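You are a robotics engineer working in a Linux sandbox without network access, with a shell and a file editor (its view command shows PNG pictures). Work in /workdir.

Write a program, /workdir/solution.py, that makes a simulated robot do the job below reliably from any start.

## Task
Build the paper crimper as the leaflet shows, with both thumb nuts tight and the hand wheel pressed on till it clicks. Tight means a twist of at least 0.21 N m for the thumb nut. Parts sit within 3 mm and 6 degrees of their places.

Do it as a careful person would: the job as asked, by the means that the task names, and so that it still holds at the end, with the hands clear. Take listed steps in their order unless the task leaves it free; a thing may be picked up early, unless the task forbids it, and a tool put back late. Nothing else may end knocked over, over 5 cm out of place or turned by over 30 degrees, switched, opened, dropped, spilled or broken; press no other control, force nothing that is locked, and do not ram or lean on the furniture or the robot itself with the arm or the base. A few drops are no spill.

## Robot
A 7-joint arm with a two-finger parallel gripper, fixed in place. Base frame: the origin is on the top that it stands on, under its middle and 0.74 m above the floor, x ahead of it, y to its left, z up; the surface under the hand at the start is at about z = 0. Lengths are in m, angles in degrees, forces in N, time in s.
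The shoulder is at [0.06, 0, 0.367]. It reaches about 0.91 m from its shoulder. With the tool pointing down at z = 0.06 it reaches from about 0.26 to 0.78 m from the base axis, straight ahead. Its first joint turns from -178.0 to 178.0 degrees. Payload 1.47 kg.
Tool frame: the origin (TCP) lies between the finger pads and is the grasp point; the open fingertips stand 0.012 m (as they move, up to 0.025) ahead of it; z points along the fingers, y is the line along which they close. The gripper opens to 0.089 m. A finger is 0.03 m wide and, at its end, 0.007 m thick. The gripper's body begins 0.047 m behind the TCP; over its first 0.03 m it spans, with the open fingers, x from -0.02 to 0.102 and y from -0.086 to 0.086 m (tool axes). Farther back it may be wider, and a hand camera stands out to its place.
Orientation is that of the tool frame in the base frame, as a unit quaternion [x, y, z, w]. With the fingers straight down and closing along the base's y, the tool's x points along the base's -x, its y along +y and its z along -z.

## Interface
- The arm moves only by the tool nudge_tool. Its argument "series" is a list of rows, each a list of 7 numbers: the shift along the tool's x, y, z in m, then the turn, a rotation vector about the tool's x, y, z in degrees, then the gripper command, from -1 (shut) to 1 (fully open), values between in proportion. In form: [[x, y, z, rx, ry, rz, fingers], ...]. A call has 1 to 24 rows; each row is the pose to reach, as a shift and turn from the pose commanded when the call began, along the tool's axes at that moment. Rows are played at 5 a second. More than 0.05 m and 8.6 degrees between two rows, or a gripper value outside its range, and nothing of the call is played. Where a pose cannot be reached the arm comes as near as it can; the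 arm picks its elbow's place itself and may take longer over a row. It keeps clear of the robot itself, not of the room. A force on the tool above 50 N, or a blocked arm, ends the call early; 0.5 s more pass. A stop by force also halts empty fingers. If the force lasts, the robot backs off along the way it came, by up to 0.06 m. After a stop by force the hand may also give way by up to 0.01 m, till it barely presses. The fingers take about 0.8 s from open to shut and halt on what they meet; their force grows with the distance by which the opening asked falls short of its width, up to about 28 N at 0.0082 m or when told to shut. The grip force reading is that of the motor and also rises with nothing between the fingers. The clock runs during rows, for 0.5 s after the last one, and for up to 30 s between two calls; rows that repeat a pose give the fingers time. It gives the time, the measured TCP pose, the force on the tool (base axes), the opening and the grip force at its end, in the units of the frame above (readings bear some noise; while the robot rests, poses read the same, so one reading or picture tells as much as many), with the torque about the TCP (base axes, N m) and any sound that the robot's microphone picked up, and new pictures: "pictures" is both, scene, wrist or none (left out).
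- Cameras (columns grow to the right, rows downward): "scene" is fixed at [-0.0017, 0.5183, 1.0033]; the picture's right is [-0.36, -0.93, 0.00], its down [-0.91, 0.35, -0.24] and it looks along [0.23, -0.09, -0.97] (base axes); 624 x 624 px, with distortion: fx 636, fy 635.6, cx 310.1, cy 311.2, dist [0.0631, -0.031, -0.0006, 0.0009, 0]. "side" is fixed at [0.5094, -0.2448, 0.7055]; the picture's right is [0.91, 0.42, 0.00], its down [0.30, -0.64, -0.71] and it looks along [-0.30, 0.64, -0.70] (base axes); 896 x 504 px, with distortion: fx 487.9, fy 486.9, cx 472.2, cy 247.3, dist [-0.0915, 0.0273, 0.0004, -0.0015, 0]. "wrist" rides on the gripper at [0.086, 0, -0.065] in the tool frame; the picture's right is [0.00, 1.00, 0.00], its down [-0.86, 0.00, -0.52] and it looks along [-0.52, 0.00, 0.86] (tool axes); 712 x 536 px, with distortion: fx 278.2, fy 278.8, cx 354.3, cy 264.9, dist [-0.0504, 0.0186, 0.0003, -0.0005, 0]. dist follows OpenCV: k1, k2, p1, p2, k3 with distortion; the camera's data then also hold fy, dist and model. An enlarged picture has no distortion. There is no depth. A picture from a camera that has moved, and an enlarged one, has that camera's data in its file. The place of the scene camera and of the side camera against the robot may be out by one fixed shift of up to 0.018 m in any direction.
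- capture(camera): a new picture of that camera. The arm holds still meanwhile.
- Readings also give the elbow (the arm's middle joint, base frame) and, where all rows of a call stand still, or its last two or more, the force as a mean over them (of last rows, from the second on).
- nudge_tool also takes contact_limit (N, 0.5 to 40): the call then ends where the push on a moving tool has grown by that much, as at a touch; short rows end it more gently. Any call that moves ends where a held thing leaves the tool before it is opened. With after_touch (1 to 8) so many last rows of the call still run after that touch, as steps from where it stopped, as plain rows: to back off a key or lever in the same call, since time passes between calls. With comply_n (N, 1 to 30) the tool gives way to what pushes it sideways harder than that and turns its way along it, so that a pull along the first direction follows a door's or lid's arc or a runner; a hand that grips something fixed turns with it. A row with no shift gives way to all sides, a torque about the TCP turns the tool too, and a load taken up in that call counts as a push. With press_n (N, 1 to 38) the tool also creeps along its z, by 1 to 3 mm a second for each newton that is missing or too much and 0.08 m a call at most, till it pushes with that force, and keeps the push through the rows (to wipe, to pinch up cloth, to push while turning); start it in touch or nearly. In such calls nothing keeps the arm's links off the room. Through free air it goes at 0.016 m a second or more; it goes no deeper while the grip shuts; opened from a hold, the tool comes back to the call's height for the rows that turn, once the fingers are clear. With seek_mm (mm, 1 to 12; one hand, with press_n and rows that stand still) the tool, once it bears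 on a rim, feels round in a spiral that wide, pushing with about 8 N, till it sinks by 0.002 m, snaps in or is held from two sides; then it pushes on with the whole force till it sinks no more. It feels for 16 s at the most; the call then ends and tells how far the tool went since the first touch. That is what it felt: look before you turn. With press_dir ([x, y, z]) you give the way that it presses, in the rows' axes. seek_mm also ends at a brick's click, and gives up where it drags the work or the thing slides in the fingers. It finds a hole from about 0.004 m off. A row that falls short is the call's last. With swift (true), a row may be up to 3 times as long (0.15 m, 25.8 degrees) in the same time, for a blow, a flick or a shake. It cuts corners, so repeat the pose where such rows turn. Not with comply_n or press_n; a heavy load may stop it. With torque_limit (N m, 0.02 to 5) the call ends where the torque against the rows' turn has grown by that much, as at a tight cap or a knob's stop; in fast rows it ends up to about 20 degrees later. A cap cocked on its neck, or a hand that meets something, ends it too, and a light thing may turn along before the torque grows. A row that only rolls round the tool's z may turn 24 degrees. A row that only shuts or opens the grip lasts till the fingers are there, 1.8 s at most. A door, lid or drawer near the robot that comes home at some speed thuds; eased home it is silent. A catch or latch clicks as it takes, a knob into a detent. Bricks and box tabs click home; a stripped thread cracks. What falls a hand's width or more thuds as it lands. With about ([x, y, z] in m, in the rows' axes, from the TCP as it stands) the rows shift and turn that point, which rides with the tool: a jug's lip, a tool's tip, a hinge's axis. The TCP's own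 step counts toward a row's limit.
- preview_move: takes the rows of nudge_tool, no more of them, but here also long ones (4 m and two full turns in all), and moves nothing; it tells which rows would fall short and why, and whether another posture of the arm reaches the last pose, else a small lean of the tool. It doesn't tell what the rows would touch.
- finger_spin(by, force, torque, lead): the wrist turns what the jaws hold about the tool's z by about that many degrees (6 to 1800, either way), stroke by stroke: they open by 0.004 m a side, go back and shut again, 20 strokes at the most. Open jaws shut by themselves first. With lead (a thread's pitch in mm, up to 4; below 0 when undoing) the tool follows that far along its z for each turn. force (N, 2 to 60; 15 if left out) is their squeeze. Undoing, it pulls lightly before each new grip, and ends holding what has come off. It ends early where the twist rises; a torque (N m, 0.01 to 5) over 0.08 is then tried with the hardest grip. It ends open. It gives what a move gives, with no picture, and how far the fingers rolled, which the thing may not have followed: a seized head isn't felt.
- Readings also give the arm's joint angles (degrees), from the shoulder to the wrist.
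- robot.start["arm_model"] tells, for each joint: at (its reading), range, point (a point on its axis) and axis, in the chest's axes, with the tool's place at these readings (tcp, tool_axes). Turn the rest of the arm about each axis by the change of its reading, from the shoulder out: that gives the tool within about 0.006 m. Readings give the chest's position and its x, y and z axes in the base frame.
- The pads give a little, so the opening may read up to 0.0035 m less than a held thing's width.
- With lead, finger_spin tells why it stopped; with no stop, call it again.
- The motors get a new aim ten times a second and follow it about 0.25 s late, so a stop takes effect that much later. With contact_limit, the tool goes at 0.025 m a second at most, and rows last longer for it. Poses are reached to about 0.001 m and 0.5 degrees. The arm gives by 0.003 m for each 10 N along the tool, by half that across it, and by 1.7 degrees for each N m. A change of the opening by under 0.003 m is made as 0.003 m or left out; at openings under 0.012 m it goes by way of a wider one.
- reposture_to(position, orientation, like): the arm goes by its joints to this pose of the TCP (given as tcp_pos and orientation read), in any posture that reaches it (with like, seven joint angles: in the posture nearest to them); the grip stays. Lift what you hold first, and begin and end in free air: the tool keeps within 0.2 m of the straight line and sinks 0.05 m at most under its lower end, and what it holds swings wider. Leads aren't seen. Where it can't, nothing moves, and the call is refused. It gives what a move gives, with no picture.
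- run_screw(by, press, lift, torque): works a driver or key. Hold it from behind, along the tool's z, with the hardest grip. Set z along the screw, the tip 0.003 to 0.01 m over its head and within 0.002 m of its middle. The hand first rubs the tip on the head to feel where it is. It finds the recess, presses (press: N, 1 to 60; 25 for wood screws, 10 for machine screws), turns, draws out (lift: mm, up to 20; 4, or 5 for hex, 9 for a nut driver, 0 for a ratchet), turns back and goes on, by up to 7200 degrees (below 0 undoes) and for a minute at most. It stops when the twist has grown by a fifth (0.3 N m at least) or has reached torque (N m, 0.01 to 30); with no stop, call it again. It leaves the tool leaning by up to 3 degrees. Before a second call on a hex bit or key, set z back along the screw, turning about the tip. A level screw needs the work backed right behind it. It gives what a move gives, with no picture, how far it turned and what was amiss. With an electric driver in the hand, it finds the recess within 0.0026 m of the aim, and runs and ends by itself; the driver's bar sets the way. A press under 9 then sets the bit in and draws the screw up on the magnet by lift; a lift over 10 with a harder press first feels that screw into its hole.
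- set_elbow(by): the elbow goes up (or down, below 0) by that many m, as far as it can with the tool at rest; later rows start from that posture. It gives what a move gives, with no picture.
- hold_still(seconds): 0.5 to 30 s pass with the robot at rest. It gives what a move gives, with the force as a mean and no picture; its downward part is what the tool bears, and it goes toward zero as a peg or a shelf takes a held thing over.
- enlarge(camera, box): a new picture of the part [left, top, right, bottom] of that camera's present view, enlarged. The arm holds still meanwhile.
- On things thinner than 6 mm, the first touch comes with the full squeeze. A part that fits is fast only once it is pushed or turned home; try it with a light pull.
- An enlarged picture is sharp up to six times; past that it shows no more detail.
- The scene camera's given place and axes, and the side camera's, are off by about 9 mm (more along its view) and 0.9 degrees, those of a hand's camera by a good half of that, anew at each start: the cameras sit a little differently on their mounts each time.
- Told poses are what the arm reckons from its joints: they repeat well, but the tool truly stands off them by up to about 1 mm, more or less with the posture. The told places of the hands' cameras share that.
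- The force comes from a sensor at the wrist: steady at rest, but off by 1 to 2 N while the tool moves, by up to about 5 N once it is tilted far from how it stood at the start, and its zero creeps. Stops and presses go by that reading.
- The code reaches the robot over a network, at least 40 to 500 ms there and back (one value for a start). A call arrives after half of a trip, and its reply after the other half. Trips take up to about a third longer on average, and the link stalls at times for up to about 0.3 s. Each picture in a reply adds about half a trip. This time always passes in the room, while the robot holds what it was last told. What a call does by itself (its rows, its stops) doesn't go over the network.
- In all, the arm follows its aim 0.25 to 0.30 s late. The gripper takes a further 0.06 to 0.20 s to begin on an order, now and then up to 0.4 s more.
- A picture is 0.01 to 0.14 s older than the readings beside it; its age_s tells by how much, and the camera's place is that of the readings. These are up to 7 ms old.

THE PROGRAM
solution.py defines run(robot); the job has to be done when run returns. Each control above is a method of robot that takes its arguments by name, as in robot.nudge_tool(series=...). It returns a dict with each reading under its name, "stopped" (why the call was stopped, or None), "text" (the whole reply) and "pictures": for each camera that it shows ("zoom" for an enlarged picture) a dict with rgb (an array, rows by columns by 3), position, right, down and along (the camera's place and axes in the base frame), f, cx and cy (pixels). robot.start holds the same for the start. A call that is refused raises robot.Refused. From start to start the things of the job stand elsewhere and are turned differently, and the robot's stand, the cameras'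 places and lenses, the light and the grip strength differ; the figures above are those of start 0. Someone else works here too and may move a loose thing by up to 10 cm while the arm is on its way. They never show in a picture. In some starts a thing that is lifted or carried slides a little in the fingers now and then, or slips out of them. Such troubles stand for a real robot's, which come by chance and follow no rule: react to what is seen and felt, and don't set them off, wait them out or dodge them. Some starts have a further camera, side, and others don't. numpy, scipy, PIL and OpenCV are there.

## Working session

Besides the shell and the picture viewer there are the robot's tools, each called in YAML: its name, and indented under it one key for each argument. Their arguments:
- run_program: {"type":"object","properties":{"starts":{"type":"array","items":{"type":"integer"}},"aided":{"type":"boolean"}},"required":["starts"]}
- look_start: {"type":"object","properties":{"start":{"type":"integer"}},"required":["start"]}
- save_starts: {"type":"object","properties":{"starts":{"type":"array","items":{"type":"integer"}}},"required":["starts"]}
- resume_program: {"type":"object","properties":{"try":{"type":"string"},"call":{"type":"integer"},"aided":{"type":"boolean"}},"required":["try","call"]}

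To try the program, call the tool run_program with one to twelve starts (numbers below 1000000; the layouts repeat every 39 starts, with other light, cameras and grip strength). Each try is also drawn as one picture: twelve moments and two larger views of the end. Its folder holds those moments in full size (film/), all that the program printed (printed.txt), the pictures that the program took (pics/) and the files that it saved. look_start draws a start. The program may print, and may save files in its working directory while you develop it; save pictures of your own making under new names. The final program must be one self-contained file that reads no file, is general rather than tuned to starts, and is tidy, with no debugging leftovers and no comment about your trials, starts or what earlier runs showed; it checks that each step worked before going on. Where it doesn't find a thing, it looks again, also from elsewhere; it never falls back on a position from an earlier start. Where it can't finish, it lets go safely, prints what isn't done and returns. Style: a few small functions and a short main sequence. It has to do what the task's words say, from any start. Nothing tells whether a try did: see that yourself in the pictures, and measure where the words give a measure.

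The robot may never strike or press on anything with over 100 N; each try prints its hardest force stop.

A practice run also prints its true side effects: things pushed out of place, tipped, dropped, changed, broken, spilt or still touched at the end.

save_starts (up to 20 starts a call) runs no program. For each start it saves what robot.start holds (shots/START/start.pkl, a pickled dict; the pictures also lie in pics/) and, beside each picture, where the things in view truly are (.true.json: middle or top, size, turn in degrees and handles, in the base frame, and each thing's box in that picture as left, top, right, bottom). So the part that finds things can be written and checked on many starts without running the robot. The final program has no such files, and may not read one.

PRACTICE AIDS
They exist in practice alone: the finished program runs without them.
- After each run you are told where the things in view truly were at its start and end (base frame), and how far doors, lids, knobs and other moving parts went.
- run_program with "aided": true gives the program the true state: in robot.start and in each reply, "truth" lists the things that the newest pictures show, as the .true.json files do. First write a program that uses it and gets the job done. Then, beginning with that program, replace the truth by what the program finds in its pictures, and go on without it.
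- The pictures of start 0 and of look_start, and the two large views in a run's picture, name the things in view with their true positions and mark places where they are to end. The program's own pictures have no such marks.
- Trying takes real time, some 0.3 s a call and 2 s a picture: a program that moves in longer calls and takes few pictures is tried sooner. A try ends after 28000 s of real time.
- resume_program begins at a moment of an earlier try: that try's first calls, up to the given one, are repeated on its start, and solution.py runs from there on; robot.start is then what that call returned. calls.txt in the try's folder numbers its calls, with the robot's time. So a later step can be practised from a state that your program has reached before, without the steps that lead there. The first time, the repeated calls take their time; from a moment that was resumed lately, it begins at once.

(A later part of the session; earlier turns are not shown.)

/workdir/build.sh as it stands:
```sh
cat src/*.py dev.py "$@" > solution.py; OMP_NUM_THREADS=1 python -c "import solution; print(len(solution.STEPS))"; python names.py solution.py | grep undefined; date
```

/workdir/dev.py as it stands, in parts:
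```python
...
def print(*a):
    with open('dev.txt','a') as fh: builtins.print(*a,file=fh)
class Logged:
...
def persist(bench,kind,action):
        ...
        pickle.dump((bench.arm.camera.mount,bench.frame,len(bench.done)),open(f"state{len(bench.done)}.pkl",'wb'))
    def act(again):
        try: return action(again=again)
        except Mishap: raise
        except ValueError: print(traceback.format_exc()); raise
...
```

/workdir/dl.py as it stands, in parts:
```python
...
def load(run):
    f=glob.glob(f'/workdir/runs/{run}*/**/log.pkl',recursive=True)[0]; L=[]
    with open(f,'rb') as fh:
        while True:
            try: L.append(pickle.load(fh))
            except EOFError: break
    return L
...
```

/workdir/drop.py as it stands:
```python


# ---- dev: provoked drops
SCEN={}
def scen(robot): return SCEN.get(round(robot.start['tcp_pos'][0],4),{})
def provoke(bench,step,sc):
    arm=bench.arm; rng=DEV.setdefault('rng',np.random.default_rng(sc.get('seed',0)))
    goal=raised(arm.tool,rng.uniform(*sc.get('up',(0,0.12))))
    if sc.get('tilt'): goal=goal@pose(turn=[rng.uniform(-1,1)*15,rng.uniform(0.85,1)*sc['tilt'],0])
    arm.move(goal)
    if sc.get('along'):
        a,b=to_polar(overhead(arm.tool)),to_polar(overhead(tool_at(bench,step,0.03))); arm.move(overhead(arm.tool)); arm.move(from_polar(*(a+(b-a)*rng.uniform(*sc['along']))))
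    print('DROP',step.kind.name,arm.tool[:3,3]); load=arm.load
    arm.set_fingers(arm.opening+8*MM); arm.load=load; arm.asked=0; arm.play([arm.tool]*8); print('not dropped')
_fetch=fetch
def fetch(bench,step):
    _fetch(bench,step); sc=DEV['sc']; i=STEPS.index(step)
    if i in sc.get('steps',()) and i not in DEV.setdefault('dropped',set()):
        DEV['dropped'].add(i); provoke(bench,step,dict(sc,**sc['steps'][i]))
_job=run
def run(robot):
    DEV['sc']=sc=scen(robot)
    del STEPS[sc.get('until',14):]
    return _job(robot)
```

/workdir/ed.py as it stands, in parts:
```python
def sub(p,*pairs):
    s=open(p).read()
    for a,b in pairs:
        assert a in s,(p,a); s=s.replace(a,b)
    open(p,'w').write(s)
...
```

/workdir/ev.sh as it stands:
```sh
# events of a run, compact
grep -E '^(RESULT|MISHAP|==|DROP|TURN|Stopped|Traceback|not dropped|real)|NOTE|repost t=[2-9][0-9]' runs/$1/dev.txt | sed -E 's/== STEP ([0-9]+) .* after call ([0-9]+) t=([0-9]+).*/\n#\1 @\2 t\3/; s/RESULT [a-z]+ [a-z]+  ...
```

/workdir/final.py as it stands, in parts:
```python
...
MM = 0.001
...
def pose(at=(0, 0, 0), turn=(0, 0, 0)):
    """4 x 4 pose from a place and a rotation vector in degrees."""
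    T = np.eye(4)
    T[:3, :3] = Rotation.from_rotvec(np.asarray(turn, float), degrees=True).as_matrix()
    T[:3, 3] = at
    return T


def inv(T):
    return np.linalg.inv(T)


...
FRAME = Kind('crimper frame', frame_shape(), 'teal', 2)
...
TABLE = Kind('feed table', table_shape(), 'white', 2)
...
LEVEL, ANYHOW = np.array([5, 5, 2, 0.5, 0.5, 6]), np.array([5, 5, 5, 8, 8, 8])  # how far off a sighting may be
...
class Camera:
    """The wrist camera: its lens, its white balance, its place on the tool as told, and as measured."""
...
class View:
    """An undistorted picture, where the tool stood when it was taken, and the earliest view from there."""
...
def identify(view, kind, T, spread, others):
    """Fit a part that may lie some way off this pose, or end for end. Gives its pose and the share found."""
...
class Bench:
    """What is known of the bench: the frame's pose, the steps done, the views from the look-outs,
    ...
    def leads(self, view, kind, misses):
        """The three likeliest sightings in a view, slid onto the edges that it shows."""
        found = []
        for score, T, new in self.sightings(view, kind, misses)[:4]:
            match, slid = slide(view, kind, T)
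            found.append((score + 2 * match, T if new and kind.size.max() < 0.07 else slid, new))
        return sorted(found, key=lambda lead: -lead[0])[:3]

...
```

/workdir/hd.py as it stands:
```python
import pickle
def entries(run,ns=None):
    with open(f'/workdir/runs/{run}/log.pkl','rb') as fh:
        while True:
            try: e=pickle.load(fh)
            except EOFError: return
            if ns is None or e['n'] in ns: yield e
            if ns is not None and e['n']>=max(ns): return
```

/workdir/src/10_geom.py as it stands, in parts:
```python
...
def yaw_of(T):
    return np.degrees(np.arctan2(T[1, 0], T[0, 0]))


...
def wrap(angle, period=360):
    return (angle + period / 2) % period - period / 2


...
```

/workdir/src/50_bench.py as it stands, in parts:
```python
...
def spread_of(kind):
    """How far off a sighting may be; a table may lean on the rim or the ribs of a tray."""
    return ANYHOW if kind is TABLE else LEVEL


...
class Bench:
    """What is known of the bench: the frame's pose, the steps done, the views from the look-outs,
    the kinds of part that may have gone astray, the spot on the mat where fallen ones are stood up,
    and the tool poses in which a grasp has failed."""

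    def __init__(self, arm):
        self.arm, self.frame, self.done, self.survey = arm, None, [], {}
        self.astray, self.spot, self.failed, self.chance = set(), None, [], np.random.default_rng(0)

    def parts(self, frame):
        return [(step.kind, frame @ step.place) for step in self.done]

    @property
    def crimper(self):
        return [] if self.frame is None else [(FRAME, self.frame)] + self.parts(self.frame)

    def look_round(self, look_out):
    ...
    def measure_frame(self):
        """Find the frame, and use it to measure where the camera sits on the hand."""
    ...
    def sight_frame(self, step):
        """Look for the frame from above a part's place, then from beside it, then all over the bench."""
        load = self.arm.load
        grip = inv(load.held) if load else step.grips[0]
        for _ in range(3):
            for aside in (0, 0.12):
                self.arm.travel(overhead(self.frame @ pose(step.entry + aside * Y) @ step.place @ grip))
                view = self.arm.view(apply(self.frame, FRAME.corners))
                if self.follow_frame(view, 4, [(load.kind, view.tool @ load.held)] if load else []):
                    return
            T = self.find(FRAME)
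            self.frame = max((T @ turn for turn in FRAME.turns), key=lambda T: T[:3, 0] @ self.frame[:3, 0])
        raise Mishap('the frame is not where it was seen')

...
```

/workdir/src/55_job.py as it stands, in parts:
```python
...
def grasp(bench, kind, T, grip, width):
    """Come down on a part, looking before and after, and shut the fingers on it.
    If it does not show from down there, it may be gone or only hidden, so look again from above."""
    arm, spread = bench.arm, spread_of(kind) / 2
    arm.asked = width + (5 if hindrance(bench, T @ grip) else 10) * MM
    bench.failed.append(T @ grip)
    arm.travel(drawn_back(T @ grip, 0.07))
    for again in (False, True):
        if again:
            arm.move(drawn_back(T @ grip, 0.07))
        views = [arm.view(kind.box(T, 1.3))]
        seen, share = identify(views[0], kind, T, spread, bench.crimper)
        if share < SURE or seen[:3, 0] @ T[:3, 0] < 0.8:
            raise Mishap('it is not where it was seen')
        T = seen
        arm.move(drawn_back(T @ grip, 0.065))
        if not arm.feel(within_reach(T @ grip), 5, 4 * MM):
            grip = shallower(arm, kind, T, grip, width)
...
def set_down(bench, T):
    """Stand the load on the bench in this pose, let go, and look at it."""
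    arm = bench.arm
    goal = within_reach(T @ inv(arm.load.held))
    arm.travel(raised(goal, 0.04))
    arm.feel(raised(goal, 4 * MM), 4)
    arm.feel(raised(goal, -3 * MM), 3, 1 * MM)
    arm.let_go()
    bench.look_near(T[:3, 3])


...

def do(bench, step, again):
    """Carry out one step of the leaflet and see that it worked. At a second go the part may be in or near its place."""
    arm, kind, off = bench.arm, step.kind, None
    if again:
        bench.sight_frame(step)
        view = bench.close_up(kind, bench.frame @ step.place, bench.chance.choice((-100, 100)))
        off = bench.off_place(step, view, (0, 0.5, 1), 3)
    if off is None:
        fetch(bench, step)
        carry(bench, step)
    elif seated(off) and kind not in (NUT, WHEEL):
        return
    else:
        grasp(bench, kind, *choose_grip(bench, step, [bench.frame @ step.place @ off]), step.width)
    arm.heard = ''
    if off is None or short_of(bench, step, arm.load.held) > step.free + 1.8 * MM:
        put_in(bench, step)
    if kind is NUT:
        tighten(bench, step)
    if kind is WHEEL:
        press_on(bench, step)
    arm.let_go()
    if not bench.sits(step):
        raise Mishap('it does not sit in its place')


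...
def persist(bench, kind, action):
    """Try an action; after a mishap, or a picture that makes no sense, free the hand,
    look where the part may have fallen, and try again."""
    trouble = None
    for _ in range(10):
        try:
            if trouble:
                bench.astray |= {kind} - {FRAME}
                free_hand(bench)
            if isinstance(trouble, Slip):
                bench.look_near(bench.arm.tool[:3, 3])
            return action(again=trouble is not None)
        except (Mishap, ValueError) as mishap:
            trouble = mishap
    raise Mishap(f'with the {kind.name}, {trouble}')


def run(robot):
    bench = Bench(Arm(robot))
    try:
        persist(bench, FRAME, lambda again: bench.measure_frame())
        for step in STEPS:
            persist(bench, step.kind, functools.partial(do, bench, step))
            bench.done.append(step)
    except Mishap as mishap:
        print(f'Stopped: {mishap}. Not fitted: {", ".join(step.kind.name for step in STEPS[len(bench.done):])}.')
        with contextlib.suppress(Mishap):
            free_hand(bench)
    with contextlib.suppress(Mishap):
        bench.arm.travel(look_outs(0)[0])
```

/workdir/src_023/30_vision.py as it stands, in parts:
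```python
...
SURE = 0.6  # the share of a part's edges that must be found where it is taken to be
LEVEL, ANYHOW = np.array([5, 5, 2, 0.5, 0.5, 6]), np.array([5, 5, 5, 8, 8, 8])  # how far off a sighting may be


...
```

View /workdir/pics/m1.png

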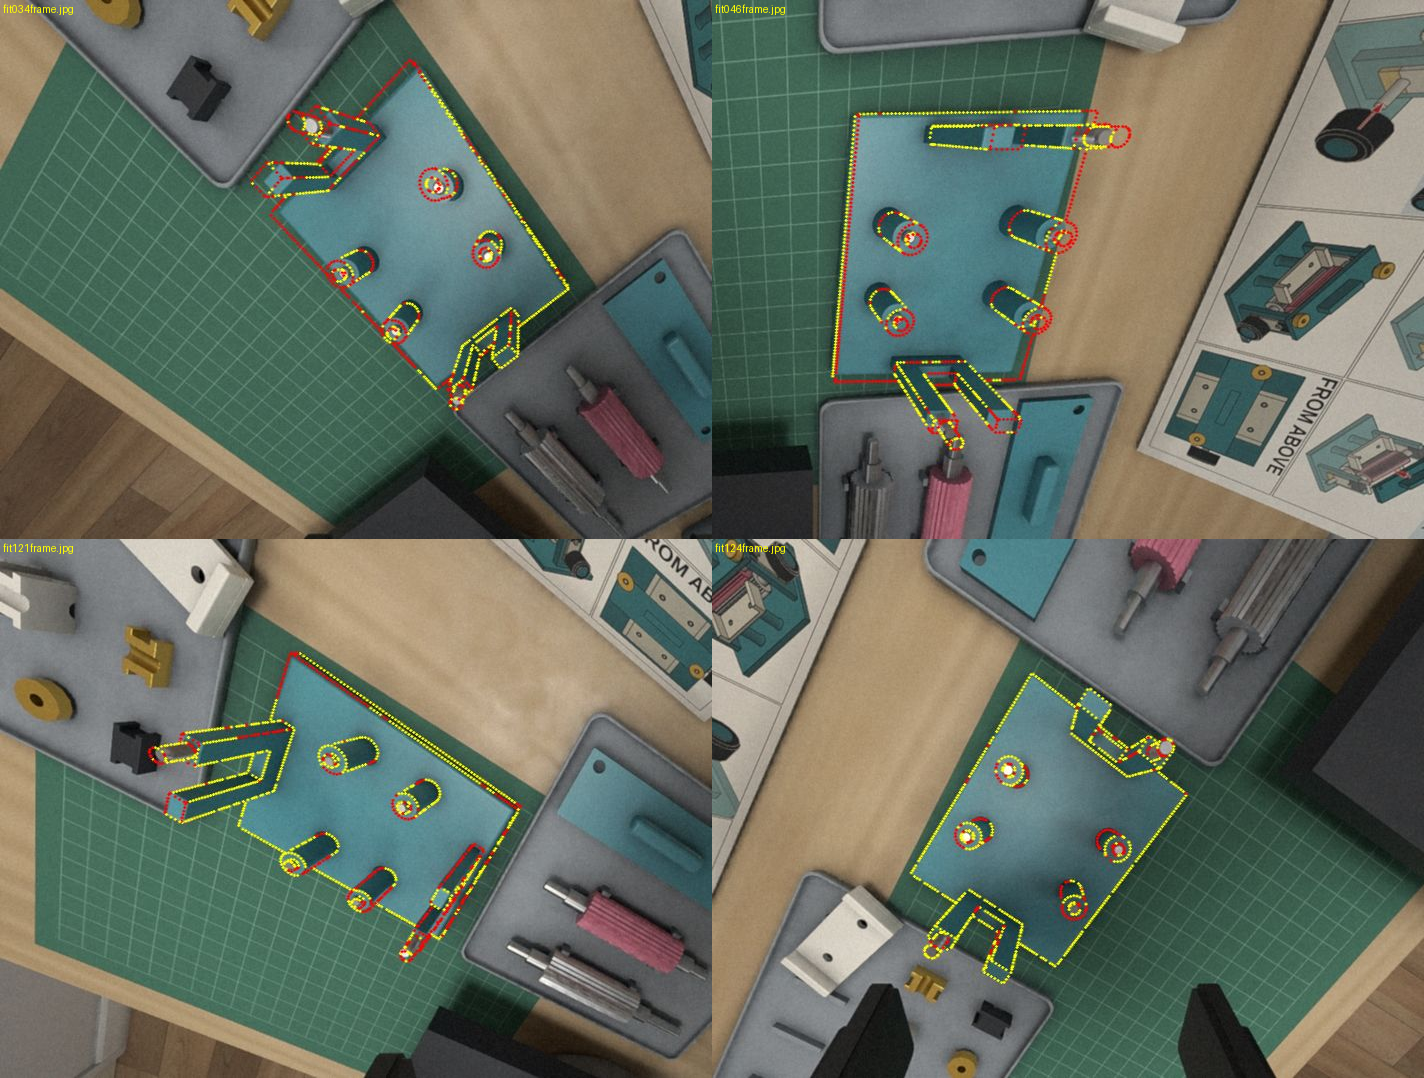

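```bash
cd /workdir; cat dl.py | head -30; cat > t_fr.py <<'E'
import sys,pickle,glob,os
import numpy as np, cv2
from hd import entries
import final as S
from final import *
def pic(p): return dict(p,rgb=cv2.imdecode(p['rgb'],1))
def tool(e):
    T=pose(e['tcp_pos']); T[:3,:3]=Rotation.from_quat(e['orientation']).as_matrix(); return T
class A: pass
for run in sys.argv[1:]:
    run=os.path.basename(run)
    if not os.path.exists(f'runs/{run}/state0.pkl'): continue
    mount,frame,_=pickle.load(open(f'runs/{run}/state0.pkl','rb'))
    out=[]; sv=None; ex=0
    for e in entries(run,set(range(0,56))):
        if e['n']==0: cam=Camera(pic(e['pictures']['wrist']),tool(e)); a=A(); a.camera=cam; b=Bench(a); d=inv(cam.told)@mount; continue
        if e['call']!='enlarge': continue
        v=View(cam,pic(e['pictures']['zoom']),e['tcp_pos'],e['opening'])
        if e['args']['box']==[110,0,602,325]: sv=v; sv.earlier=sv; ex=0; leads=None; continue
        if np.linalg.norm(v.tool[:3,3]-sv.tool[:3,3])>0.005: break
        if leads is None: leads=b.leads(sv,FRAME,[])
        if ex<len(leads):
            T=leads[ex][1]; near=np.linalg.norm((T-frame)[:2,3])/MM
            r=[identify(v,FRAME,T,np.array(sp),[]) for sp in (LEVEL,[8,8,10,0.7,0.7,6])]
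            out.append(f"{'*' if near<30 else ''}{r[0][1]:.2f}>{r[1][1]:.2f}")
        ex+=1
    print(run,(d[:3,3]/MM).round(1),' '.join(out),flush=True)
E
OMP_NUM_THREADS=1 timeout 550 python t_fr.py runs/024_* runs/023_start{52,65,63,42} runs/021_start{43,52,55}
```

```text
import pickle,cv2,numpy as np,glob
np.set_printoptions(precision=4,suppress=True,linewidth=200)
def load(run):
    f=glob.glob(f'/workdir/runs/{run}*/**/log.pkl',recursive=True)[0]; L=[]
    with open(f,'rb') as fh:
        while True:
            try: L.append(pickle.load(fh))
            except EOFError: break
    return L
def pic(p):
    p=dict(p); p['rgb']=cv2.imdecode(p['rgb'],1); return pTraceback (most recent call last):
  File "/workdir/t_fr.py", line 18, in <module>
    v=View(cam,pic(e['pictures']['zoom']),e['tcp_pos'],e['opening'])
                                          ~^^^^^^^^^^^
KeyError: 'tcp_pos'
```

```bash
cd /workdir; sed -i "s/        if e\['call'\]!='enlarge': continue/        if e['call']!='enlarge': now=e; continue/; s/e\['tcp_pos'\],e\['opening'\])$/now['tcp_pos'],now['opening'])/" t_fr.py; OMP_NUM_THREADS=1 timeout 550 python t_fr.py runs/024_* runs/023_start{52,65,63,42} runs/021_start{43,52,55}
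```

```text
024_start1234 [0.6 0.9 3. ] *0.88>0.88
024_start50021 [ 2.6 -0.2  2. ] *0.84>0.84
024_start67 [-0.3 -0.3 -1.2] *0.79>0.79
024_start68 [-0.2 -1.6  8.9] *0.82>0.82
024_start71 [ 2.4 -4.1 -1.6] *0.84>0.84
024_start74 [ 3.8  1.7 -8.2] *0.78>0.79
024_start75 [-3.2  0.8 -1.6] *0.83>0.83
024_start76 [ 5.5 -2.7  4.1] *0.29>0.85 0.27>0.27 0.33>0.32 *0.81>0.80
024_start9008 [-4.2 -4.4 -1.7] *0.77>0.77
024_start9011 [  2.5  -1.5 -14.3] *0.56>0.82 0.40>0.38 0.27>0.28 *0.37>0.88 0.31>0.36 0.26>0.25 *0.53>0.79 0.30>0.31 0.25>0.27 0.38>0.36 0.25>0.28 0.30>0.31
023_start52 [ -0.4   1.6 -12.9] *0.58>0.85 0.41>0.43 0.29>0.30 *0.59>0.81 0.28>0.30 0.29>0.30 *0.89>0.90
023_start65 [-0.1 -1.3  1. ] *0.82>0.82 0.22>0.21 0.28>0.30 *0.86>0.86
023_start63 [ 2.7 -1.6 11.3] *0.76>0.80
023_start42 [ 3.6 -2.6  8.3] *0.79>0.78
021_start43 [ 1.7 -0.1  3. ] *0.40>0.82 *0.84>0.82
021_start52 [ -0.3   1.5 -12.6] *0.55>0.86 0.33>0.39 *0.75>0.80
021_start55 [ 2.1 -3.8 -3.9] *0.73>0.73
```

```bash
cd /workdir; python - <<'E'
from ed import *
sub('src/30_vision.py',
("""LEVEL, ANYHOW = np.array([5, 5, 2, 0.5, 0.5, 6]), np.array([5, 5, 5, 8, 8, 8])  # how far off a sighting may be
""","""LEVEL = np.array([5, 5, 2, 0.5, 0.5, 6])  # how far off (mm, degrees) the sighting of a part may be that stands level,
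ANYHOW = np.array([5, 5, 5, 8, 8, 8])  # of one that may lean,
ROUGH = np.array([8, 8, 10, 0.7, 0.7, 6])  # and of one made before the camera's place has been measured
"""))
sub('src/50_bench.py',
("    return ANYHOW if kind is TABLE else LEVEL\n","    return {FRAME: ROUGH, TABLE: ANYHOW}.get(kind, LEVEL)\n"),
("""            self.frame = max((T @ turn for turn in FRAME.turns), key=lambda T: T[:3, 0] @ self.frame[:3, 0])
""","""            yaw = yaw_of(self.frame) + wrap(yaw_of(T) - yaw_of(self.frame), 180)
            self.frame = pose([*T[:2, 3], self.frame[2, 3]], Z * yaw)
"""),
('''    """What is known of the bench: the frame's pose, the steps done, the views from the look-outs,
    the kinds of part that may have gone astray, the spot on the mat where fallen ones are stood up,
    and the tool poses in which a grasp has failed."""

    def __init__(self, arm):
        self.arm, self.frame, self.done, self.survey = arm, None, [], {}
        self.astray, self.spot, self.failed, self.chance = set(), None, [], np.random.default_rng(0)
''','''    """What is known of the bench and of the job so far."""

    def __init__(self, arm):
        self.arm, self.chance = arm, np.random.default_rng(0)
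        self.frame = None  # its pose
        self.survey = {}  # the look-outs, each with its latest view
        self.done = []  # the steps that have been seen to work
        self.carried = None  # the last step whose part has been on its way to the frame
        self.astray = set()  # the kinds of part that may have fallen or been moved
        self.spot = None  # where on the mat such parts are stood up
        self.failed = []  # the tool poses in which a grasp has failed
'''))
sub('src/55_job.py',
("""    arm = bench.arm
    bench.sight_frame(step)
    follow_load""","""    arm, bench.carried = bench.arm, step
    bench.sight_frame(step)
    follow_load"""),
("def do(bench, step, again):","def do(bench, step):"),
("""    if again:
        bench.sight_frame(step)""","""    if bench.carried is step:
        bench.sight_frame(step)"""),
("return action(again=trouble is not None)","return action()"),
("lambda again: bench.measure_frame()","bench.measure_frame"))
sub('dev.py',("def act(again):","def act():"),("action(again=again)","action()"))
E
timeout 100 python -c "
from hd import entries
for s in (67,68,71,74,75,76,9008,9011,1234,50021):
    print(s,next(entries(f'024_start{s}',{0}))['tcp_pos'][0])
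"
```

```text
67 0.2086
68 0.291
71 0.0689
74 -0.0994
75 0.232
76 0.1438
9008 0.4507
9011 0.0271
1234 0.3205
50021 0.1633
```

```bash
cd /workdir; cat > scen.py <<'E'
_t=dict(tilt=85,up=(0,0.02)); _u=dict(up=(0,0.1)); _a=dict(along=(0.1,0.6)); _f=dict(along=(0.7,1.0))
SCEN.update({
 0.2086:dict(steps={0:_t,3:_a},until=5,seed=11),
 0.291:dict(steps={2:_a,5:_u},until=6,seed=12),
 0.0689:dict(steps={6:_t,8:_u,9:_a},until=10,seed=13),
 -0.0994:dict(steps={10:_u,11:_a,13:_u},seed=14),
 0.232:dict(steps={12:_t,13:_t},seed=15),
 0.1438:dict(steps={0:_u,3:_u,6:_u,11:_u},until=12,seed=16),
 0.4507:dict(steps={1:_a,4:_u,7:_a},until=8,seed=17),
 0.0271:dict(steps={1:_f,4:_f},until=5,seed=18),
 0.3205:dict(steps={2:_u,5:_a,10:_a},until=11,seed=19),
 0.1633:dict(steps={7:_u,12:_u,13:_a},seed=20)})
E
cat src/*.py > final.py; python names.py final.py | tail -5; sh build.sh drop.py scen.py
```

```text
undefined set()
unused {'run'}
unused methods []
unused attrs set()
long []
14
undefined set()
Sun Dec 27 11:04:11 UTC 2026
```

run_program:
  starts: [67,68,71,74,75,76,9008,9011,1234,50021]
  aided: true

```text
start 67: the program ran to its end; ended at 706 s after 324 calls; force stops 0; side effects: none; picture: runs/025_start67/film.png
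truly, at the start (base frame, m): crimper frame middle [0.264, 0.246, 0.065], turned -84.0 degrees; brass saddle middle [0.2, 0.53, 0.012], turned -90.0 degrees; brass saddle middle [0.27, 0.41, 0.012], turned -90.0 degrees; white spacer middle [0.27, 0.59, 0.022], turned -90.0 degrees; white spacer middle [0.27, 0.47, 0.022], turned -90.0 degrees; black keeper middle [0.2, 0.41, 0.013], turned -90.0 degrees; black keeper middle [0.2, 0.59, 0.013], turned -90.0 degrees; drive roller middle [0.207, -0.015, 0.022], turned 180.0 degrees; top roller middle [0.28, -0.005, 0.022], turned 180.0 degrees; feed table middle [0.389, 0.571, 0.022], turned 46.0 degrees; feed table middle [0.35, 0.435, 0.022], turned -90.0 degrees; crimper bridge middle [0.366, 0.017, 0.018], turned -90.0 degrees; thumb nut middle [0.27, 0.53, 0.012], turned 180.0 degrees; thumb nut middle [0.2, 0.47, 0.012], turned 180.0 degrees; hand wheel middle [0.364, -0.114, 0.029], turned 180.0 degrees; bearing tray middle [0.28, 0.5, 0.006], turned -90.0 degrees
truly, at the end (base frame, m): crimper frame middle [0.264, 0.246, 0.065], turned -84.0 degrees; brass saddle middle [0.255, 0.326, 0.044], turned 96.0 degrees; brass saddle middle [0.272, 0.166, 0.044], turned -84.0 degrees; white spacer middle [0.256, 0.325, 0.07], turned 96.0 degrees; white spacer middle [0.272, 0.167, 0.07], turned -84.0 degrees; black keeper middle [0.2, 0.41, 0.013], turned -90.0 degrees; black keeper middle [0.2, 0.59, 0.013], turned -90.0 degrees; drive roller middle [0.265, 0.235, 0.052], turned -174.0 degrees; top roller middle [0.28, -0.005, 0.022], turned 180.0 degrees; feed table middle [0.389, 0.571, 0.022], turned 46.0 degrees; feed table middle [0.35, 0.435, 0.022], turned -90.0 degrees; crimper bridge middle [0.366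, 0.017, 0.018], turned -90.0 degrees; thumb nut middle [0.27, 0.53, 0.012], turned 180.0 degrees; thumb nut middle [0.2, 0.47, 0.012], turned 180.0 degrees; hand wheel middle [0.364, -0.114, 0.029], turned 180.0 degrees; bearing tray middle [0.28, 0.5, 0.006], turned -90.0 degrees

start 68: the program ran to its end; ended at 607 s after 300 calls; force stops 0; side effects: none; picture: runs/025_start68/film.png
truly, at the start (base frame, m): crimper frame middle [0.247, 0.344, 0.065], turned -85.0 degrees; brass saddle middle [0.2, 0.63, 0.012], turned -90.0 degrees; brass saddle middle [0.27, 0.51, 0.012], turned -90.0 degrees; white spacer middle [0.27, 0.69, 0.022], turned -90.0 degrees; white spacer middle [0.27, 0.57, 0.022], turned -90.0 degrees; black keeper middle [0.2, 0.51, 0.013], turned -90.0 degrees; black keeper middle [0.2, 0.69, 0.013], turned -90.0 degrees; drive roller middle [0.201, 0.084, 0.022], turned 180.0 degrees; top roller middle [0.274, 0.095, 0.022], turned 180.0 degrees; feed table middle [0.423, 0.673, 0.017], turned 93.0 degrees; feed table middle [0.366, 0.552, 0.022], turned -13.0 degrees; crimper bridge middle [0.36, 0.117, 0.018], turned -90.0 degrees; thumb nut middle [0.27, 0.63, 0.012], turned 180.0 degrees; thumb nut middle [0.2, 0.57, 0.012], turned 180.0 degrees; hand wheel middle [0.358, -0.014, 0.029], turned 180.0 degrees; crimper leaflet middle [0.536, 0.346, 0.133], turned -90.0 degrees
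truly, at the end (base frame, m): crimper frame middle [0.247, 0.344, 0.065], turned -85.0 degrees; brass saddle middle [0.241, 0.423, 0.044], turned 94.0 degrees; brass saddle middle [0.254, 0.264, 0.044], turned -85.0 degrees; white spacer middle [0.241, 0.423, 0.07], turned 95.0 degrees; white spacer middle [0.254, 0.264, 0.07], turned -86.0 degrees; black keeper middle [0.2, 0.51, 0.013], turned -90.0 degrees; black keeper middle [0.2, 0.69, 0.013], turned -90.0 degrees; drive roller middle [0.248, 0.332, 0.052], turned -176.0 degrees; top roller middle [0.248, 0.344, 0.088], turned -176.0 degrees; feed table middle [0.423, 0.673, 0.017], turned 93.0 degrees; feed table middle [0.366, 0.552, 0.022], turned -13.0 degrees; crimper bridge middle [0.364, 0.115, 0.018], turned -89.0 degrees; thumb nut middle [0.27, 0.63, 0.012], turned 180.0 degrees; thumb nut middle [0.2, 0.57, 0.012], turned 180.0 degrees; hand wheel middle [0.362, -0.014, 0.029], turned 180.0 degrees

start 71: the program ran to its end; ended at 1221 s after 543 calls; force stops 0; side effects: none; picture: runs/025_start71/film.png
truly, at the start (base frame, m): crimper frame middle [0.235, 0.247, 0.065], turned -89.0 degrees; brass saddle middle [0.211, 0.535, 0.012], turned -91.0 degrees; brass saddle middle [0.278, 0.414, 0.012], turned -91.0 degrees; white spacer middle [0.282, 0.594, 0.022], turned -91.0 degrees; white spacer middle [0.279, 0.474, 0.022], turned -91.0 degrees; black keeper middle [0.208, 0.416, 0.013], turned -91.0 degrees; black keeper middle [0.212, 0.595, 0.013], turned -91.0 degrees; drive roller middle [0.199, -0.011, 0.022], turned 178.0 degrees; top roller middle [0.272, -0.003, 0.022], turned 178.0 degrees; feed table middle [0.361, 0.567, 0.022], turned -91.0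 degrees; feed table middle [0.358, 0.437, 0.022], turned -91.0 degrees; crimper bridge middle [0.359, 0.016, 0.018], turned -92.0 degrees; thumb nut middle [0.281, 0.534, 0.012], turned 179.0 degrees; thumb nut middle [0.209, 0.476, 0.012], turned 179.0 degrees; hand wheel middle [0.352, -0.115, 0.029], turned 178.0 degrees; bearing tray middle [0.29, 0.504, 0.006], turned -91.0 degrees
truly, at the end (base frame, m): crimper frame middle [0.235, 0.247, 0.065], turned -89.0 degrees; brass saddle middle [0.233, 0.328, 0.044], turned 91.0 degrees; brass saddle middle [0.237, 0.167, 0.044], turned -89.0 degrees; white spacer middle [0.233, 0.327, 0.07], turned 91.0 degrees; white spacer middle [0.237, 0.168, 0.07], turned -89.0 degrees; black keeper middle [0.233, 0.327, 0.098], turned 91.0 degrees; black keeper middle [0.237, 0.167, 0.098], turned -89.0 degrees; drive roller middle [0.236, 0.236, 0.052], turned -179.0 degrees; top roller middle [0.235, 0.247, 0.088], turned -179.0 degrees; feed table middle [0.191, 0.247, 0.074], turned 91.0 degrees; feed table middle [0.28, 0.248, 0.074], turned 91.0 degrees; crimper bridge middle [0.359, 0.016, 0.018], turned -92.0 degrees; thumb nut middle [0.281, 0.534, 0.012], turned 179.0 degrees; thumb nut middle [0.209, 0.476, 0.012], turned 179.0 degrees; hand wheel middle [0.352, -0.115, 0.029], turned 178.0 degrees; bearing tray middle [0.29, 0.504, 0.006], turned -91.0 degrees

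start 74: the program ran to its end; ended at 2973 s after 1696 calls; force stops 0; side effects: none; picture: runs/025_start74/film.png
truly, at the start (base frame, m): crimper frame middle [0.225, 0.303, 0.065], turned -89.0 degrees; brass saddle middle [0.2, 0.58, 0.012], turned -90.0 degrees; brass saddle middle [0.27, 0.46, 0.012], turned -90.0 degrees; white spacer middle [0.27, 0.64, 0.022], turned -90.0 degrees; white spacer middle [0.27, 0.52, 0.022], turned -90.0 degrees; black keeper middle [0.2, 0.46, 0.013], turned -90.0 degrees; black keeper middle [0.2, 0.64, 0.013], turned -90.0 degrees; drive roller middle [0.193, 0.028, 0.022], turned -179.0 degrees; top roller middle [0.266, 0.04, 0.022], turned -179.0 degrees; feed table middle [0.439, 0.634, 0.017], turned -62.0 degrees; feed table middle [0.121, 0.582, 0.016], turned 75.0 degrees; crimper bridge middle [0.351, 0.064, 0.018], turned -89.0 degrees; thumb nut middle [0.27, 0.58, 0.012], turned -180.0 degrees; thumb nut middle [0.2, 0.52, 0.012], turned -180.0 degrees; hand wheel middle [0.352, -0.067, 0.029], turned -179.0 degrees
truly, at the end (base frame, m): crimper frame middle [0.225, 0.303, 0.065], turned -89.0 degrees; brass saddle middle [0.224, 0.383, 0.044], turned 91.0 degrees; brass saddle middle [0.228, 0.223, 0.044], turned -89.0 degrees; white spacer middle [0.228, 0.223, 0.07], turned -88.0 degrees; white spacer middle [0.224, 0.383, 0.07], turned 91.0 degrees; black keeper middle [0.224, 0.382, 0.098], turned 91.0 degrees; black keeper middle [0.227, 0.223, 0.098], turned -89.0 degrees; drive roller middle [0.226, 0.292, 0.052], turned -179.0 degrees; top roller middle [0.226, 0.302, 0.088], turned -179.0 degrees; feed table middle [0.181, 0.301, 0.074], turned 91.0 degrees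; feed table middle [0.27, 0.304, 0.074], turned 92.0 degrees; crimper bridge middle [0.226, 0.303, 0.122], turned -89.0 degrees; thumb nut middle [0.207, 0.222, 0.123], turned 89.0 degrees; thumb nut middle [0.225, 0.382, 0.124], turned 133.0 degrees; hand wheel middle [0.352, -0.067, 0.029], turned -179.0 degrees; bearing tray middle [0.28, 0.55, 0.006], turned -90.0 degrees
Stopped with the thumb nut, it is nowhere to be seen

start 75: the program ran to its end; ended at 1847 s after 663 calls; force stops 0; side effects: none; picture: runs/025_start75/film.png
truly, at the start (base frame, m): crimper frame middle [0.246, 0.295, 0.065], turned -92.0 degrees; brass saddle middle [0.2, 0.58, 0.012], turned -90.0 degrees; brass saddle middle [0.27, 0.46, 0.012], turned -90.0 degrees; white spacer middle [0.27, 0.64, 0.022], turned -90.0 degrees; white spacer middle [0.27, 0.52, 0.022], turned -90.0 degrees; black keeper middle [0.2, 0.46, 0.013], turned -90.0 degrees; black keeper middle [0.2, 0.64, 0.013], turned -90.0 degrees; drive roller middle [0.201, 0.034, 0.022], turned 180.0 degrees; top roller middle [0.274, 0.045, 0.022], turned 180.0 degrees; feed table middle [0.35, 0.615, 0.022], turned -90.0 degrees; feed table middle [0.45, 0.598, 0.017], turned -171.0 degrees; crimper bridge middle [0.36, 0.067, 0.018], turned -90.0 degrees; thumb nut middle [0.27, 0.58, 0.012], turned 180.0 degrees; thumb nut middle [0.2, 0.52, 0.012], turned 180.0 degrees; hand wheel middle [0.358, -0.064, 0.029], turned 180.0 degrees; crimper leaflet middle [0.545, 0.325, 0.133], turned -87.0 degrees
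truly, at the end (base frame, m): crimper frame middle [0.246, 0.295, 0.065], turned -92.0 degrees; brass saddle middle [0.243, 0.215, 0.044], turned -92.0 degrees; brass saddle middle [0.25, 0.376, 0.044], turned 88.0 degrees; white spacer middle [0.25, 0.376, 0.07], turned 88.0 degrees; white spacer middle [0.243, 0.215, 0.07], turned -93.0 degrees; black keeper middle [0.249, 0.375, 0.098], turned 87.0 degrees; black keeper middle [0.243, 0.216, 0.098], turned -92.0 degrees; drive roller middle [0.246, 0.284, 0.052], turned 178.0 degrees; top roller middle [0.247, 0.295, 0.088], turned 178.0 degrees; feed table middle [0.291, 0.294, 0.074], turned -92.0 degrees; feed table middle [0.202, 0.297, 0.074], turned 88.0 degrees; crimper bridge middle [0.246, 0.296, 0.122], turned -92.0 degrees; thumb nut middle [0.223, 0.216, 0.123], turned 90.0 degrees; thumb nut middle [0.269, 0.375, 0.123], turned -117.0 degrees; hand wheel middle [0.242, 0.186, 0.052], turned 178.0 degrees; bearing tray middle [0.28, 0.55, 0.006], turned -90.0 degrees

start 76: the program ran to its end; ended at 1088 s after 494 calls; force stops 0; side effects: none; picture: runs/025_start76/film.png
truly, at the start (base frame, m): crimper frame middle [0.25, 0.282, 0.065], turned -89.0 degrees; brass saddle middle [0.192, 0.58, 0.012], turned -91.0 degrees; brass saddle middle [0.26, 0.459, 0.012], turned -91.0 degrees; white spacer middle [0.262, 0.639, 0.022], turned -91.0 degrees; white spacer middle [0.261, 0.519, 0.022], turned -91.0 degrees; black keeper middle [0.19, 0.46, 0.013], turned -91.0 degrees; black keeper middle [0.192, 0.64, 0.013], turned -91.0 degrees; drive roller middle [0.201, 0.034, 0.022], turned 180.0 degrees; top roller middle [0.274, 0.045, 0.022], turned 180.0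 degrees; feed table middle [0.395, 0.631, 0.022], turned -114.0 degrees; feed table middle [0.384, 0.47, 0.022], turned -85.0 degrees; crimper bridge middle [0.36, 0.067, 0.018], turned -90.0 degrees; thumb nut middle [0.262, 0.579, 0.012], turned 179.0 degrees; thumb nut middle [0.191, 0.52, 0.012], turned 179.0 degrees; hand wheel middle [0.358, -0.064, 0.029], turned 180.0 degrees; bearing tray middle [0.271, 0.549, 0.006], turned -91.0 degrees
truly, at the end (base frame, m): crimper frame middle [0.25, 0.282, 0.065], turned -89.0 degrees; brass saddle middle [0.248, 0.362, 0.044], turned 91.0 degrees; brass saddle middle [0.252, 0.202, 0.044], turned -89.0 degrees; white spacer middle [0.248, 0.362, 0.07], turned 91.0 degrees; white spacer middle [0.252, 0.202, 0.07], turned -89.0 degrees; black keeper middle [0.248, 0.362, 0.098], turned 91.0 degrees; black keeper middle [0.252, 0.202, 0.098], turned -89.0 degrees; drive roller middle [0.25, 0.271, 0.052], turned -179.0 degrees; top roller middle [0.251, 0.282, 0.088], turned -179.0 degrees; feed table middle [0.206, 0.281, 0.074], turned 91.0 degrees; feed table middle [0.296, 0.283, 0.074], turned -89.0 degrees; crimper bridge middle [0.25, 0.283, 0.122], turned -89.0 degrees; thumb nut middle [0.262, 0.579, 0.012], turned 179.0 degrees; thumb nut middle [0.232, 0.201, 0.123], turned 70.0 degrees; hand wheel middle [0.358, -0.064, 0.029], turned 180.0 degrees; bearing tray middle [0.271, 0.549, 0.006], turned -91.0 degrees

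start 9008: the program ran to its end; ended at 710 s after 375 calls; force stops 0; side effects: none; picture: runs/025_start9008/film.png
truly, at the start (base frame, m): crimper frame middle [0.231, 0.344, 0.065], turned -98.0 degrees; brass saddle middle [0.2, 0.63, 0.012], turned -90.0 degrees; brass saddle middle [0.27, 0.51, 0.012], turned -90.0 degrees; white spacer middle [0.27, 0.69, 0.022], turned -90.0 degrees; white spacer middle [0.27, 0.57, 0.022], turned -90.0 degrees; black keeper middle [0.2, 0.51, 0.013], turned -90.0 degrees; black keeper middle [0.2, 0.69, 0.013], turned -90.0 degrees; drive roller middle [0.201, 0.084, 0.022], turned 180.0 degrees; top roller middle [0.274, 0.095, 0.022], turned 180.0 degrees; feed table middle [0.168, 0.783, 0.01], turned -178.0 degrees; feed table middle [0.424, 0.672, 0.019], turned -4.0 degrees; crimper bridge middle [0.36, 0.117, 0.018], turned -90.0 degrees; thumb nut middle [0.27, 0.63, 0.012], turned 180.0 degrees; thumb nut middle [0.2, 0.57, 0.012], turned 180.0 degrees; hand wheel middle [0.358, -0.014, 0.029], turned 180.0 degrees; crimper leaflet middle [0.56, 0.343, 0.133], turned -87.0 degrees
truly, at the end (base frame, m): crimper frame middle [0.231, 0.344, 0.065], turned -98.0 degrees; brass saddle middle [0.242, 0.423, 0.044], turned 82.0 degrees; brass saddle middle [0.219, 0.265, 0.044], turned -98.0 degrees; white spacer middle [0.219, 0.265, 0.07], turned -98.0 degrees; white spacer middle [0.242, 0.424, 0.07], turned 82.0 degrees; black keeper middle [0.242, 0.424, 0.098], turned 82.0 degrees; black keeper middle [0.219, 0.265, 0.098], turned -98.0 degrees; drive roller middle [0.229, 0.333, 0.052], turned 172.0 degrees; top roller middle [0.231, 0.343, 0.088], turned 172.0 degrees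; feed table middle [0.168, 0.783, 0.01], turned -178.0 degrees; feed table middle [0.424, 0.672, 0.019], turned -4.0 degrees; crimper bridge middle [0.36, 0.117, 0.018], turned -90.0 degrees; thumb nut middle [0.27, 0.63, 0.012], turned 180.0 degrees; thumb nut middle [0.2, 0.569, 0.012], turned 180.0 degrees; hand wheel middle [0.359, -0.014, 0.029], turned 180.0 degrees

start 9011: the program ran to its end; ended at 1056 s after 478 calls; force stops 0; side effects: none; picture: runs/025_start9011/film.png
truly, at the start (base frame, m): crimper frame middle [0.245, 0.334, 0.065], turned -94.0 degrees; brass saddle middle [0.2, 0.628, 0.012], turned -90.0 degrees; brass saddle middle [0.269, 0.507, 0.012], turned -90.0 degrees; white spacer middle [0.27, 0.687, 0.022], turned -90.0 degrees; white spacer middle [0.269, 0.567, 0.022], turned -90.0 degrees; black keeper middle [0.199, 0.508, 0.013], turned -90.0 degrees; black keeper middle [0.2, 0.688, 0.013], turned -90.0 degrees; drive roller middle [0.201, 0.084, 0.022], turned 180.0 degrees; top roller middle [0.274, 0.095, 0.022], turned 180.0 degrees; feed table middle [0.184, 0.766, 0.017], turned 104.0 degrees; feed table middle [0.348, 0.504, 0.022], turned -108.0 degrees; crimper bridge middle [0.36, 0.117, 0.018], turned -90.0 degrees; thumb nut middle [0.27, 0.627, 0.012], turned 180.0 degrees; thumb nut middle [0.199, 0.568, 0.012], turned 180.0 degrees; hand wheel middle [0.358, -0.014, 0.029], turned 180.0 degrees
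truly, at the end (base frame, m): crimper frame middle [0.245, 0.334, 0.065], turned -94.0 degrees; brass saddle middle [0.241, 0.254, 0.044], turned -93.0 degrees; brass saddle middle [0.251, 0.414, 0.044], turned 86.0 degrees; white spacer middle [0.25, 0.414, 0.07], turned 86.0 degrees; white spacer middle [0.24, 0.255, 0.07], turned -94.0 degrees; black keeper middle [0.193, 0.523, 0.013], turned -68.0 degrees; black keeper middle [0.2, 0.688, 0.013], turned -90.0 degrees; drive roller middle [0.245, 0.324, 0.052], turned 176.0 degrees; top roller middle [0.274, 0.095, 0.022], turned 180.0 degrees; feed table middle [0.184, 0.766, 0.017], turned 104.0 degrees; feed table middle [0.348, 0.504, 0.021], turned -108.0 degrees; crimper bridge middle [0.36, 0.117, 0.018], turned -90.0 degrees; thumb nut middle [0.27, 0.627, 0.012], turned 180.0 degrees; thumb nut middle [0.199, 0.568, 0.012], turned 180.0 degrees; hand wheel middle [0.358, -0.014, 0.029], turned 180.0 degrees

start 1234: the program ran to its end; ended at 757 s after 323 calls; force stops 0; side effects: none; picture: runs/025_start1234/film.png
truly, at the start (base frame, m): crimper frame middle [0.258, 0.296, 0.065], turned -86.0 degrees; brass saddle middle [0.2, 0.58, 0.012], turned -90.0 degrees; brass saddle middle [0.27, 0.46, 0.012], turned -90.0 degrees; white spacer middle [0.27, 0.64, 0.022], turned -90.0 degrees; white spacer middle [0.27, 0.52, 0.022], turned -90.0 degrees; black keeper middle [0.2, 0.46, 0.013], turned -90.0 degrees; black keeper middle [0.2, 0.64, 0.013], turned -90.0 degrees; drive roller middle [0.192, 0.025, 0.022], turned -179.0 degrees; top roller middle [0.265, 0.037, 0.022], turned -179.0 degrees; feed table middle [0.365, 0.572, 0.022], turned -171.0 degrees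; feed table middle [0.39, 0.377, 0.017], turned -77.0 degrees; crimper bridge middle [0.35, 0.061, 0.018], turned -89.0 degrees; thumb nut middle [0.27, 0.58, 0.012], turned 180.0 degrees; thumb nut middle [0.2, 0.52, 0.012], turned 180.0 degrees; hand wheel middle [0.351, -0.07, 0.029], turned -179.0 degrees; crimper leaflet middle [0.551, 0.297, 0.133], turned -89.0 degrees
truly, at the end (base frame, m): crimper frame middle [0.258, 0.296, 0.065], turned -86.0 degrees; brass saddle middle [0.252, 0.376, 0.044], turned 94.0 degrees; brass saddle middle [0.263, 0.216, 0.044], turned -86.0 degrees; white spacer middle [0.27, 0.64, 0.022], turned -90.0 degrees; white spacer middle [0.27, 0.52, 0.022], turned -90.0 degrees; black keeper middle [0.2, 0.46, 0.013], turned -90.0 degrees; black keeper middle [0.2, 0.64, 0.013], turned -90.0 degrees; drive roller middle [0.19, 0.026, 0.022], turned -179.0 degrees; top roller middle [0.263, 0.037, 0.022], turned -179.0 degrees; feed table middle [0.365, 0.572, 0.022], turned -171.0 degrees; feed table middle [0.39, 0.377, 0.017], turned -77.0 degrees; crimper bridge middle [0.35, 0.061, 0.018], turned -89.0 degrees; thumb nut middle [0.27, 0.58, 0.012], turned 180.0 degrees; thumb nut middle [0.2, 0.52, 0.012], turned 180.0 degrees; hand wheel middle [0.351, -0.07, 0.029], turned -179.0 degrees; bearing tray middle [0.28, 0.55, 0.006], turned -90.0 degrees
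Stopped with the drive roller, the fingers met something

start 50021: the program ran to its end; ended at 1935 s after 633 calls; force stops 0; side effects: none; picture: runs/025_start50021/film.png
truly, at the start (base frame, m): crimper frame middle [0.24, 0.35, 0.065], turned -92.0 degrees; brass saddle middle [0.2, 0.63, 0.012], turned -90.0 degrees; brass saddle middle [0.27, 0.51, 0.012], turned -90.0 degrees; white spacer middle [0.27, 0.69, 0.022], turned -90.0 degrees; white spacer middle [0.27, 0.57, 0.022], turned -90.0 degrees; black keeper middle [0.2, 0.51, 0.013], turned -90.0 degrees; black keeper middle [0.2, 0.69, 0.013], turned -90.0 degrees; drive roller middle [0.205, 0.093, 0.022], turned 179.0 degrees; top roller middle [0.279, 0.103, 0.022], turned 179.0 degrees; feed table middle [0.431, 0.661, 0.017], turned -112.0 degrees; feed table middle [0.397, 0.515, 0.022], turned 90.0 degrees; crimper bridge middle [0.365, 0.123, 0.018], turned -91.0 degrees; thumb nut middle [0.27, 0.63, 0.012], turned 180.0 degrees; thumb nut middle [0.2, 0.57, 0.012], turned 180.0 degrees; hand wheel middle [0.361, -0.007, 0.029], turned 179.0 degrees; bearing tray middle [0.28, 0.6, 0.006], turned -90.0 degrees
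truly, at the end (base frame, m): crimper frame middle [0.24, 0.35, 0.065], turned -92.0 degrees; brass saddle middle [0.243, 0.43, 0.044], turned 88.0 degrees; brass saddle middle [0.237, 0.27, 0.044], turned -92.0 degrees; white spacer middle [0.243, 0.43, 0.07], turned 88.0 degrees; white spacer middle [0.238, 0.27, 0.07], turned -92.0 degrees; black keeper middle [0.243, 0.43, 0.098], turned 88.0 degrees; black keeper middle [0.238, 0.27, 0.098], turned -92.0 degrees; drive roller middle [0.24, 0.339, 0.052], turned 178.0 degrees; top roller middle [0.241, 0.349, 0.088], turned 178.0 degrees; feed table middle [0.196, 0.352, 0.074], turned 88.0 degrees; feed table middle [0.285, 0.349, 0.074], turned 88.0 degrees; crimper bridge middle [0.241, 0.35, 0.122], turned -92.0 degrees; thumb nut middle [0.263, 0.429, 0.123], turned -116.0 degrees; thumb nut middle [0.218, 0.27, 0.123], turned 62.0 degrees; hand wheel middle [0.236, 0.241, 0.052], turned -2.0 degrees
```

```bash
cd /workdir; for d in runs/025_*; do echo "$d"; sh ev.sh $(basename $d) "" 330 | sed -E 's/R\[[^]]*\]/R/g; s/TURN [a-z]+ [a-z]+ \[[^]]*\]/TURN/g'; done
```

```text
runs/025_start1234
#2 @108 t189|DROP drive roller [0.2 0.03 0.14]|M:slipped out of the fingers| [136] NOTE out of reach, approached as far as the arm can: row 4 (row 4: joint 2, 4 at its end (1 is at the shoulder); short by 0.035 m and 1.0 degrees)| [140] NOTE out of reach, approached as far as the arm can: row 3 (row 3: joint 2, 4 at its end (1 i
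runs/025_start50021
#7 @264 t592|DROP black keeper [0.2 0.51 0.12]| [279] NOTE heard: thud|M:slipped out of the fingers| [298] repost t=21.8 [ 23. -27. 31. 153. 36. 18. -26.] [0.2 0.3 0.2]|R0.91,0.29
#12 @441 t1175|DROP thumb nut [0.27 0.63 0.14]| [455] NOTE heard: thud|M:slipped out of the fingers|R0.99,0.22
#13 @496 t1440|DROP hand wheel [0.34 0.08 0.22]| [512] NOTE heard: thud|M:slipped out of the fingers|TURN [ 1. -0.02 -0.01]| [561] repost t=47.4 [ 82. -26. 2. 141. 1. 64. -1.] [-0.2 -0.4 0.2]| [565] repost t=21.7 [ 90. -7. 3. 144. 1. 43. 37.] [-0.1 -0.2 0.5]|TURN [ 1. -0. -
runs/025_start67
|#0 @46 t73|DROP brass saddle [0.28 0.41 0.1 ]|M:slipped out of the fingers|TURN [ 0.02 1. -0. ]|TURN [0.01 1. 0.01]|R0.95,0
#3 @234 t513|DROP white spacer [0.29 0.41 0.22]| [251] NOTE heard: thud|M:slipped out of the fingers|R0.99,0.41
runs/025_start68
#2 @106 t179|DROP drive roller [0.28 0.25 0.22]|M:slipped out of the fingers|R0.84,0.68
#4 @195 t382|M:is not where it was seen|R0.98,0.46
#5 @247 t495|DROP top roller [0.28 0.08 0.12]|M:slipped out of the fingers|R0.84,0.56|real 952.8141024112701|
runs/025_start71
#6 @225 t416|DROP black keeper [0.21 0.6 0.11]|M:slipped out of the fingers|TURN [-0. -1. 0.01]|TURN [0. 1. 0.]|R0.93,0.39
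#8 @384 t771|DROP feed table [0.36 0.48 0.13]|M:slipped out of the fingers|R0.95,0.17
#9 @443 t920| [451] repost t=32.3 [-19. -25. -0. 141. -0. 65. 0.] [ 0.3 0.5 -0.4]| [457] repost t=30.9 [ 58. -27. 31. 153. 36. 18. -27.] [-0. 0.6 -0.2]| [463] repost t=29.7 [ 83. -25. 2. 141. 1. 64. -1.] [-0.6 0.2 -0.2]|M:is not where it was seen| [483] repost t=27.6 [ 58. -27. 31. 154. 36. 18. -26.] [-0.1 -0.6 -0.1]|DROP feed t
runs/025_start74
#10 @343 t626|DROP crimper bridge [0.35 0.06 0.18]| [358] NOTE heard: thud|M:slipped out of the fingers|R0.92,0.12
#11 @395 t733|DROP thumb nut [0.22 0.38 0.22]|M:slipped out of the fingers|R0.97,0.15
#12 @448 t985|M:is nowhere to be seen| [591] repost t=21.1 [ 48. -25. 1. 141. 1. 64. -1.] [-0.1 0.1 -0.1]|M:is nowhere to be seen|M:is nowhere to be seen|M:is nowhere to be seen|M:is nowhere to be seen|M:is nowhere to be seen|M:is nowhere to be seen|M:is nowhere to be seen|M:is nowhere to be seen| [1589] repost t=20.3 [ 49. -25.
runs/025_start75
#13 @450 t1170|DROP hand wheel [ 0.36 -0.07 0.11]|M:slipped out of the fingers| [483] repost t=24.1 [-45. -27. 34. 158. 20. 47. 40.] [ 0.3 -0.1 -0.1]|TURN [ 0.98 -0.02 0.2 ]|MISHAP the fingers met something| [508] repost t=23.6 [-42. -27. 31. 158. 19. 47. 23.] [ 0.6 0.2 -0.4]|TURN hand wheel [ 0.36 
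runs/025_start76
|#0 @46 t66|DROP brass saddle [0.27 0.46 0.15]| [60] NOTE heard: thud|M:slipped out of the fingers|R0.95,0
#3 @153 t284|DROP white spacer [0.26 0.52 0.16]| [168] NOTE heard: thud|M:slipped out of the fingers|R0.97,0.32
#6 @266 t510|DROP black keeper [0.19 0.64 0.11]|M:slipped out of the fingers|R0.98,0.36
#11 @440 t831|DROP thumb nut [0.19 0.52 0.13]| [454] NOTE heard: thud|M:slipped out of the fingers|R0.98,0.07|real 1664.8363416194916|
runs/025_start9008
#1 @74 t117|DROP brass saddle [0.22 0.59 0.22]| [91] NOTE heard: thud|M:slipped out of the fingers|R1.0,0
#4 @191 t352|DROP white spacer [0.27 0.57 0.17]| [206] NOTE heard: thud|M:slipped out of the fingers|R0.99,0.53
#7 @313 t585|DROP black keeper [0.21 0.49 0.22]| [330] NOTE heard: thud|M:slipped out of the fingers|R0.89,0.42|real 1082.8243448734283|
runs/025_start9011
#1 @74 t127|DROP brass saddle [0.24 0.42 0.22]| [91] NOTE heard: thud|M:slipped out of the fingers|MISHAP the fingers met something|MISHAP the fingers met something|MISHAP the fingers met something|TURN [-0.01 0.01 1. ]|MISHAP the fingers met something|TURN [-0. 0.01 1. ]|M
#4 @348 t758|DROP white spacer [0.26 0.47 0.22]| [365] NOTE heard: thud|M:slipped out of the fingers|TURN [ 0. 1. -0.]|TURN [-0. 1. 0.]|R0.97,0.35|real 1468.9568498134613|
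```

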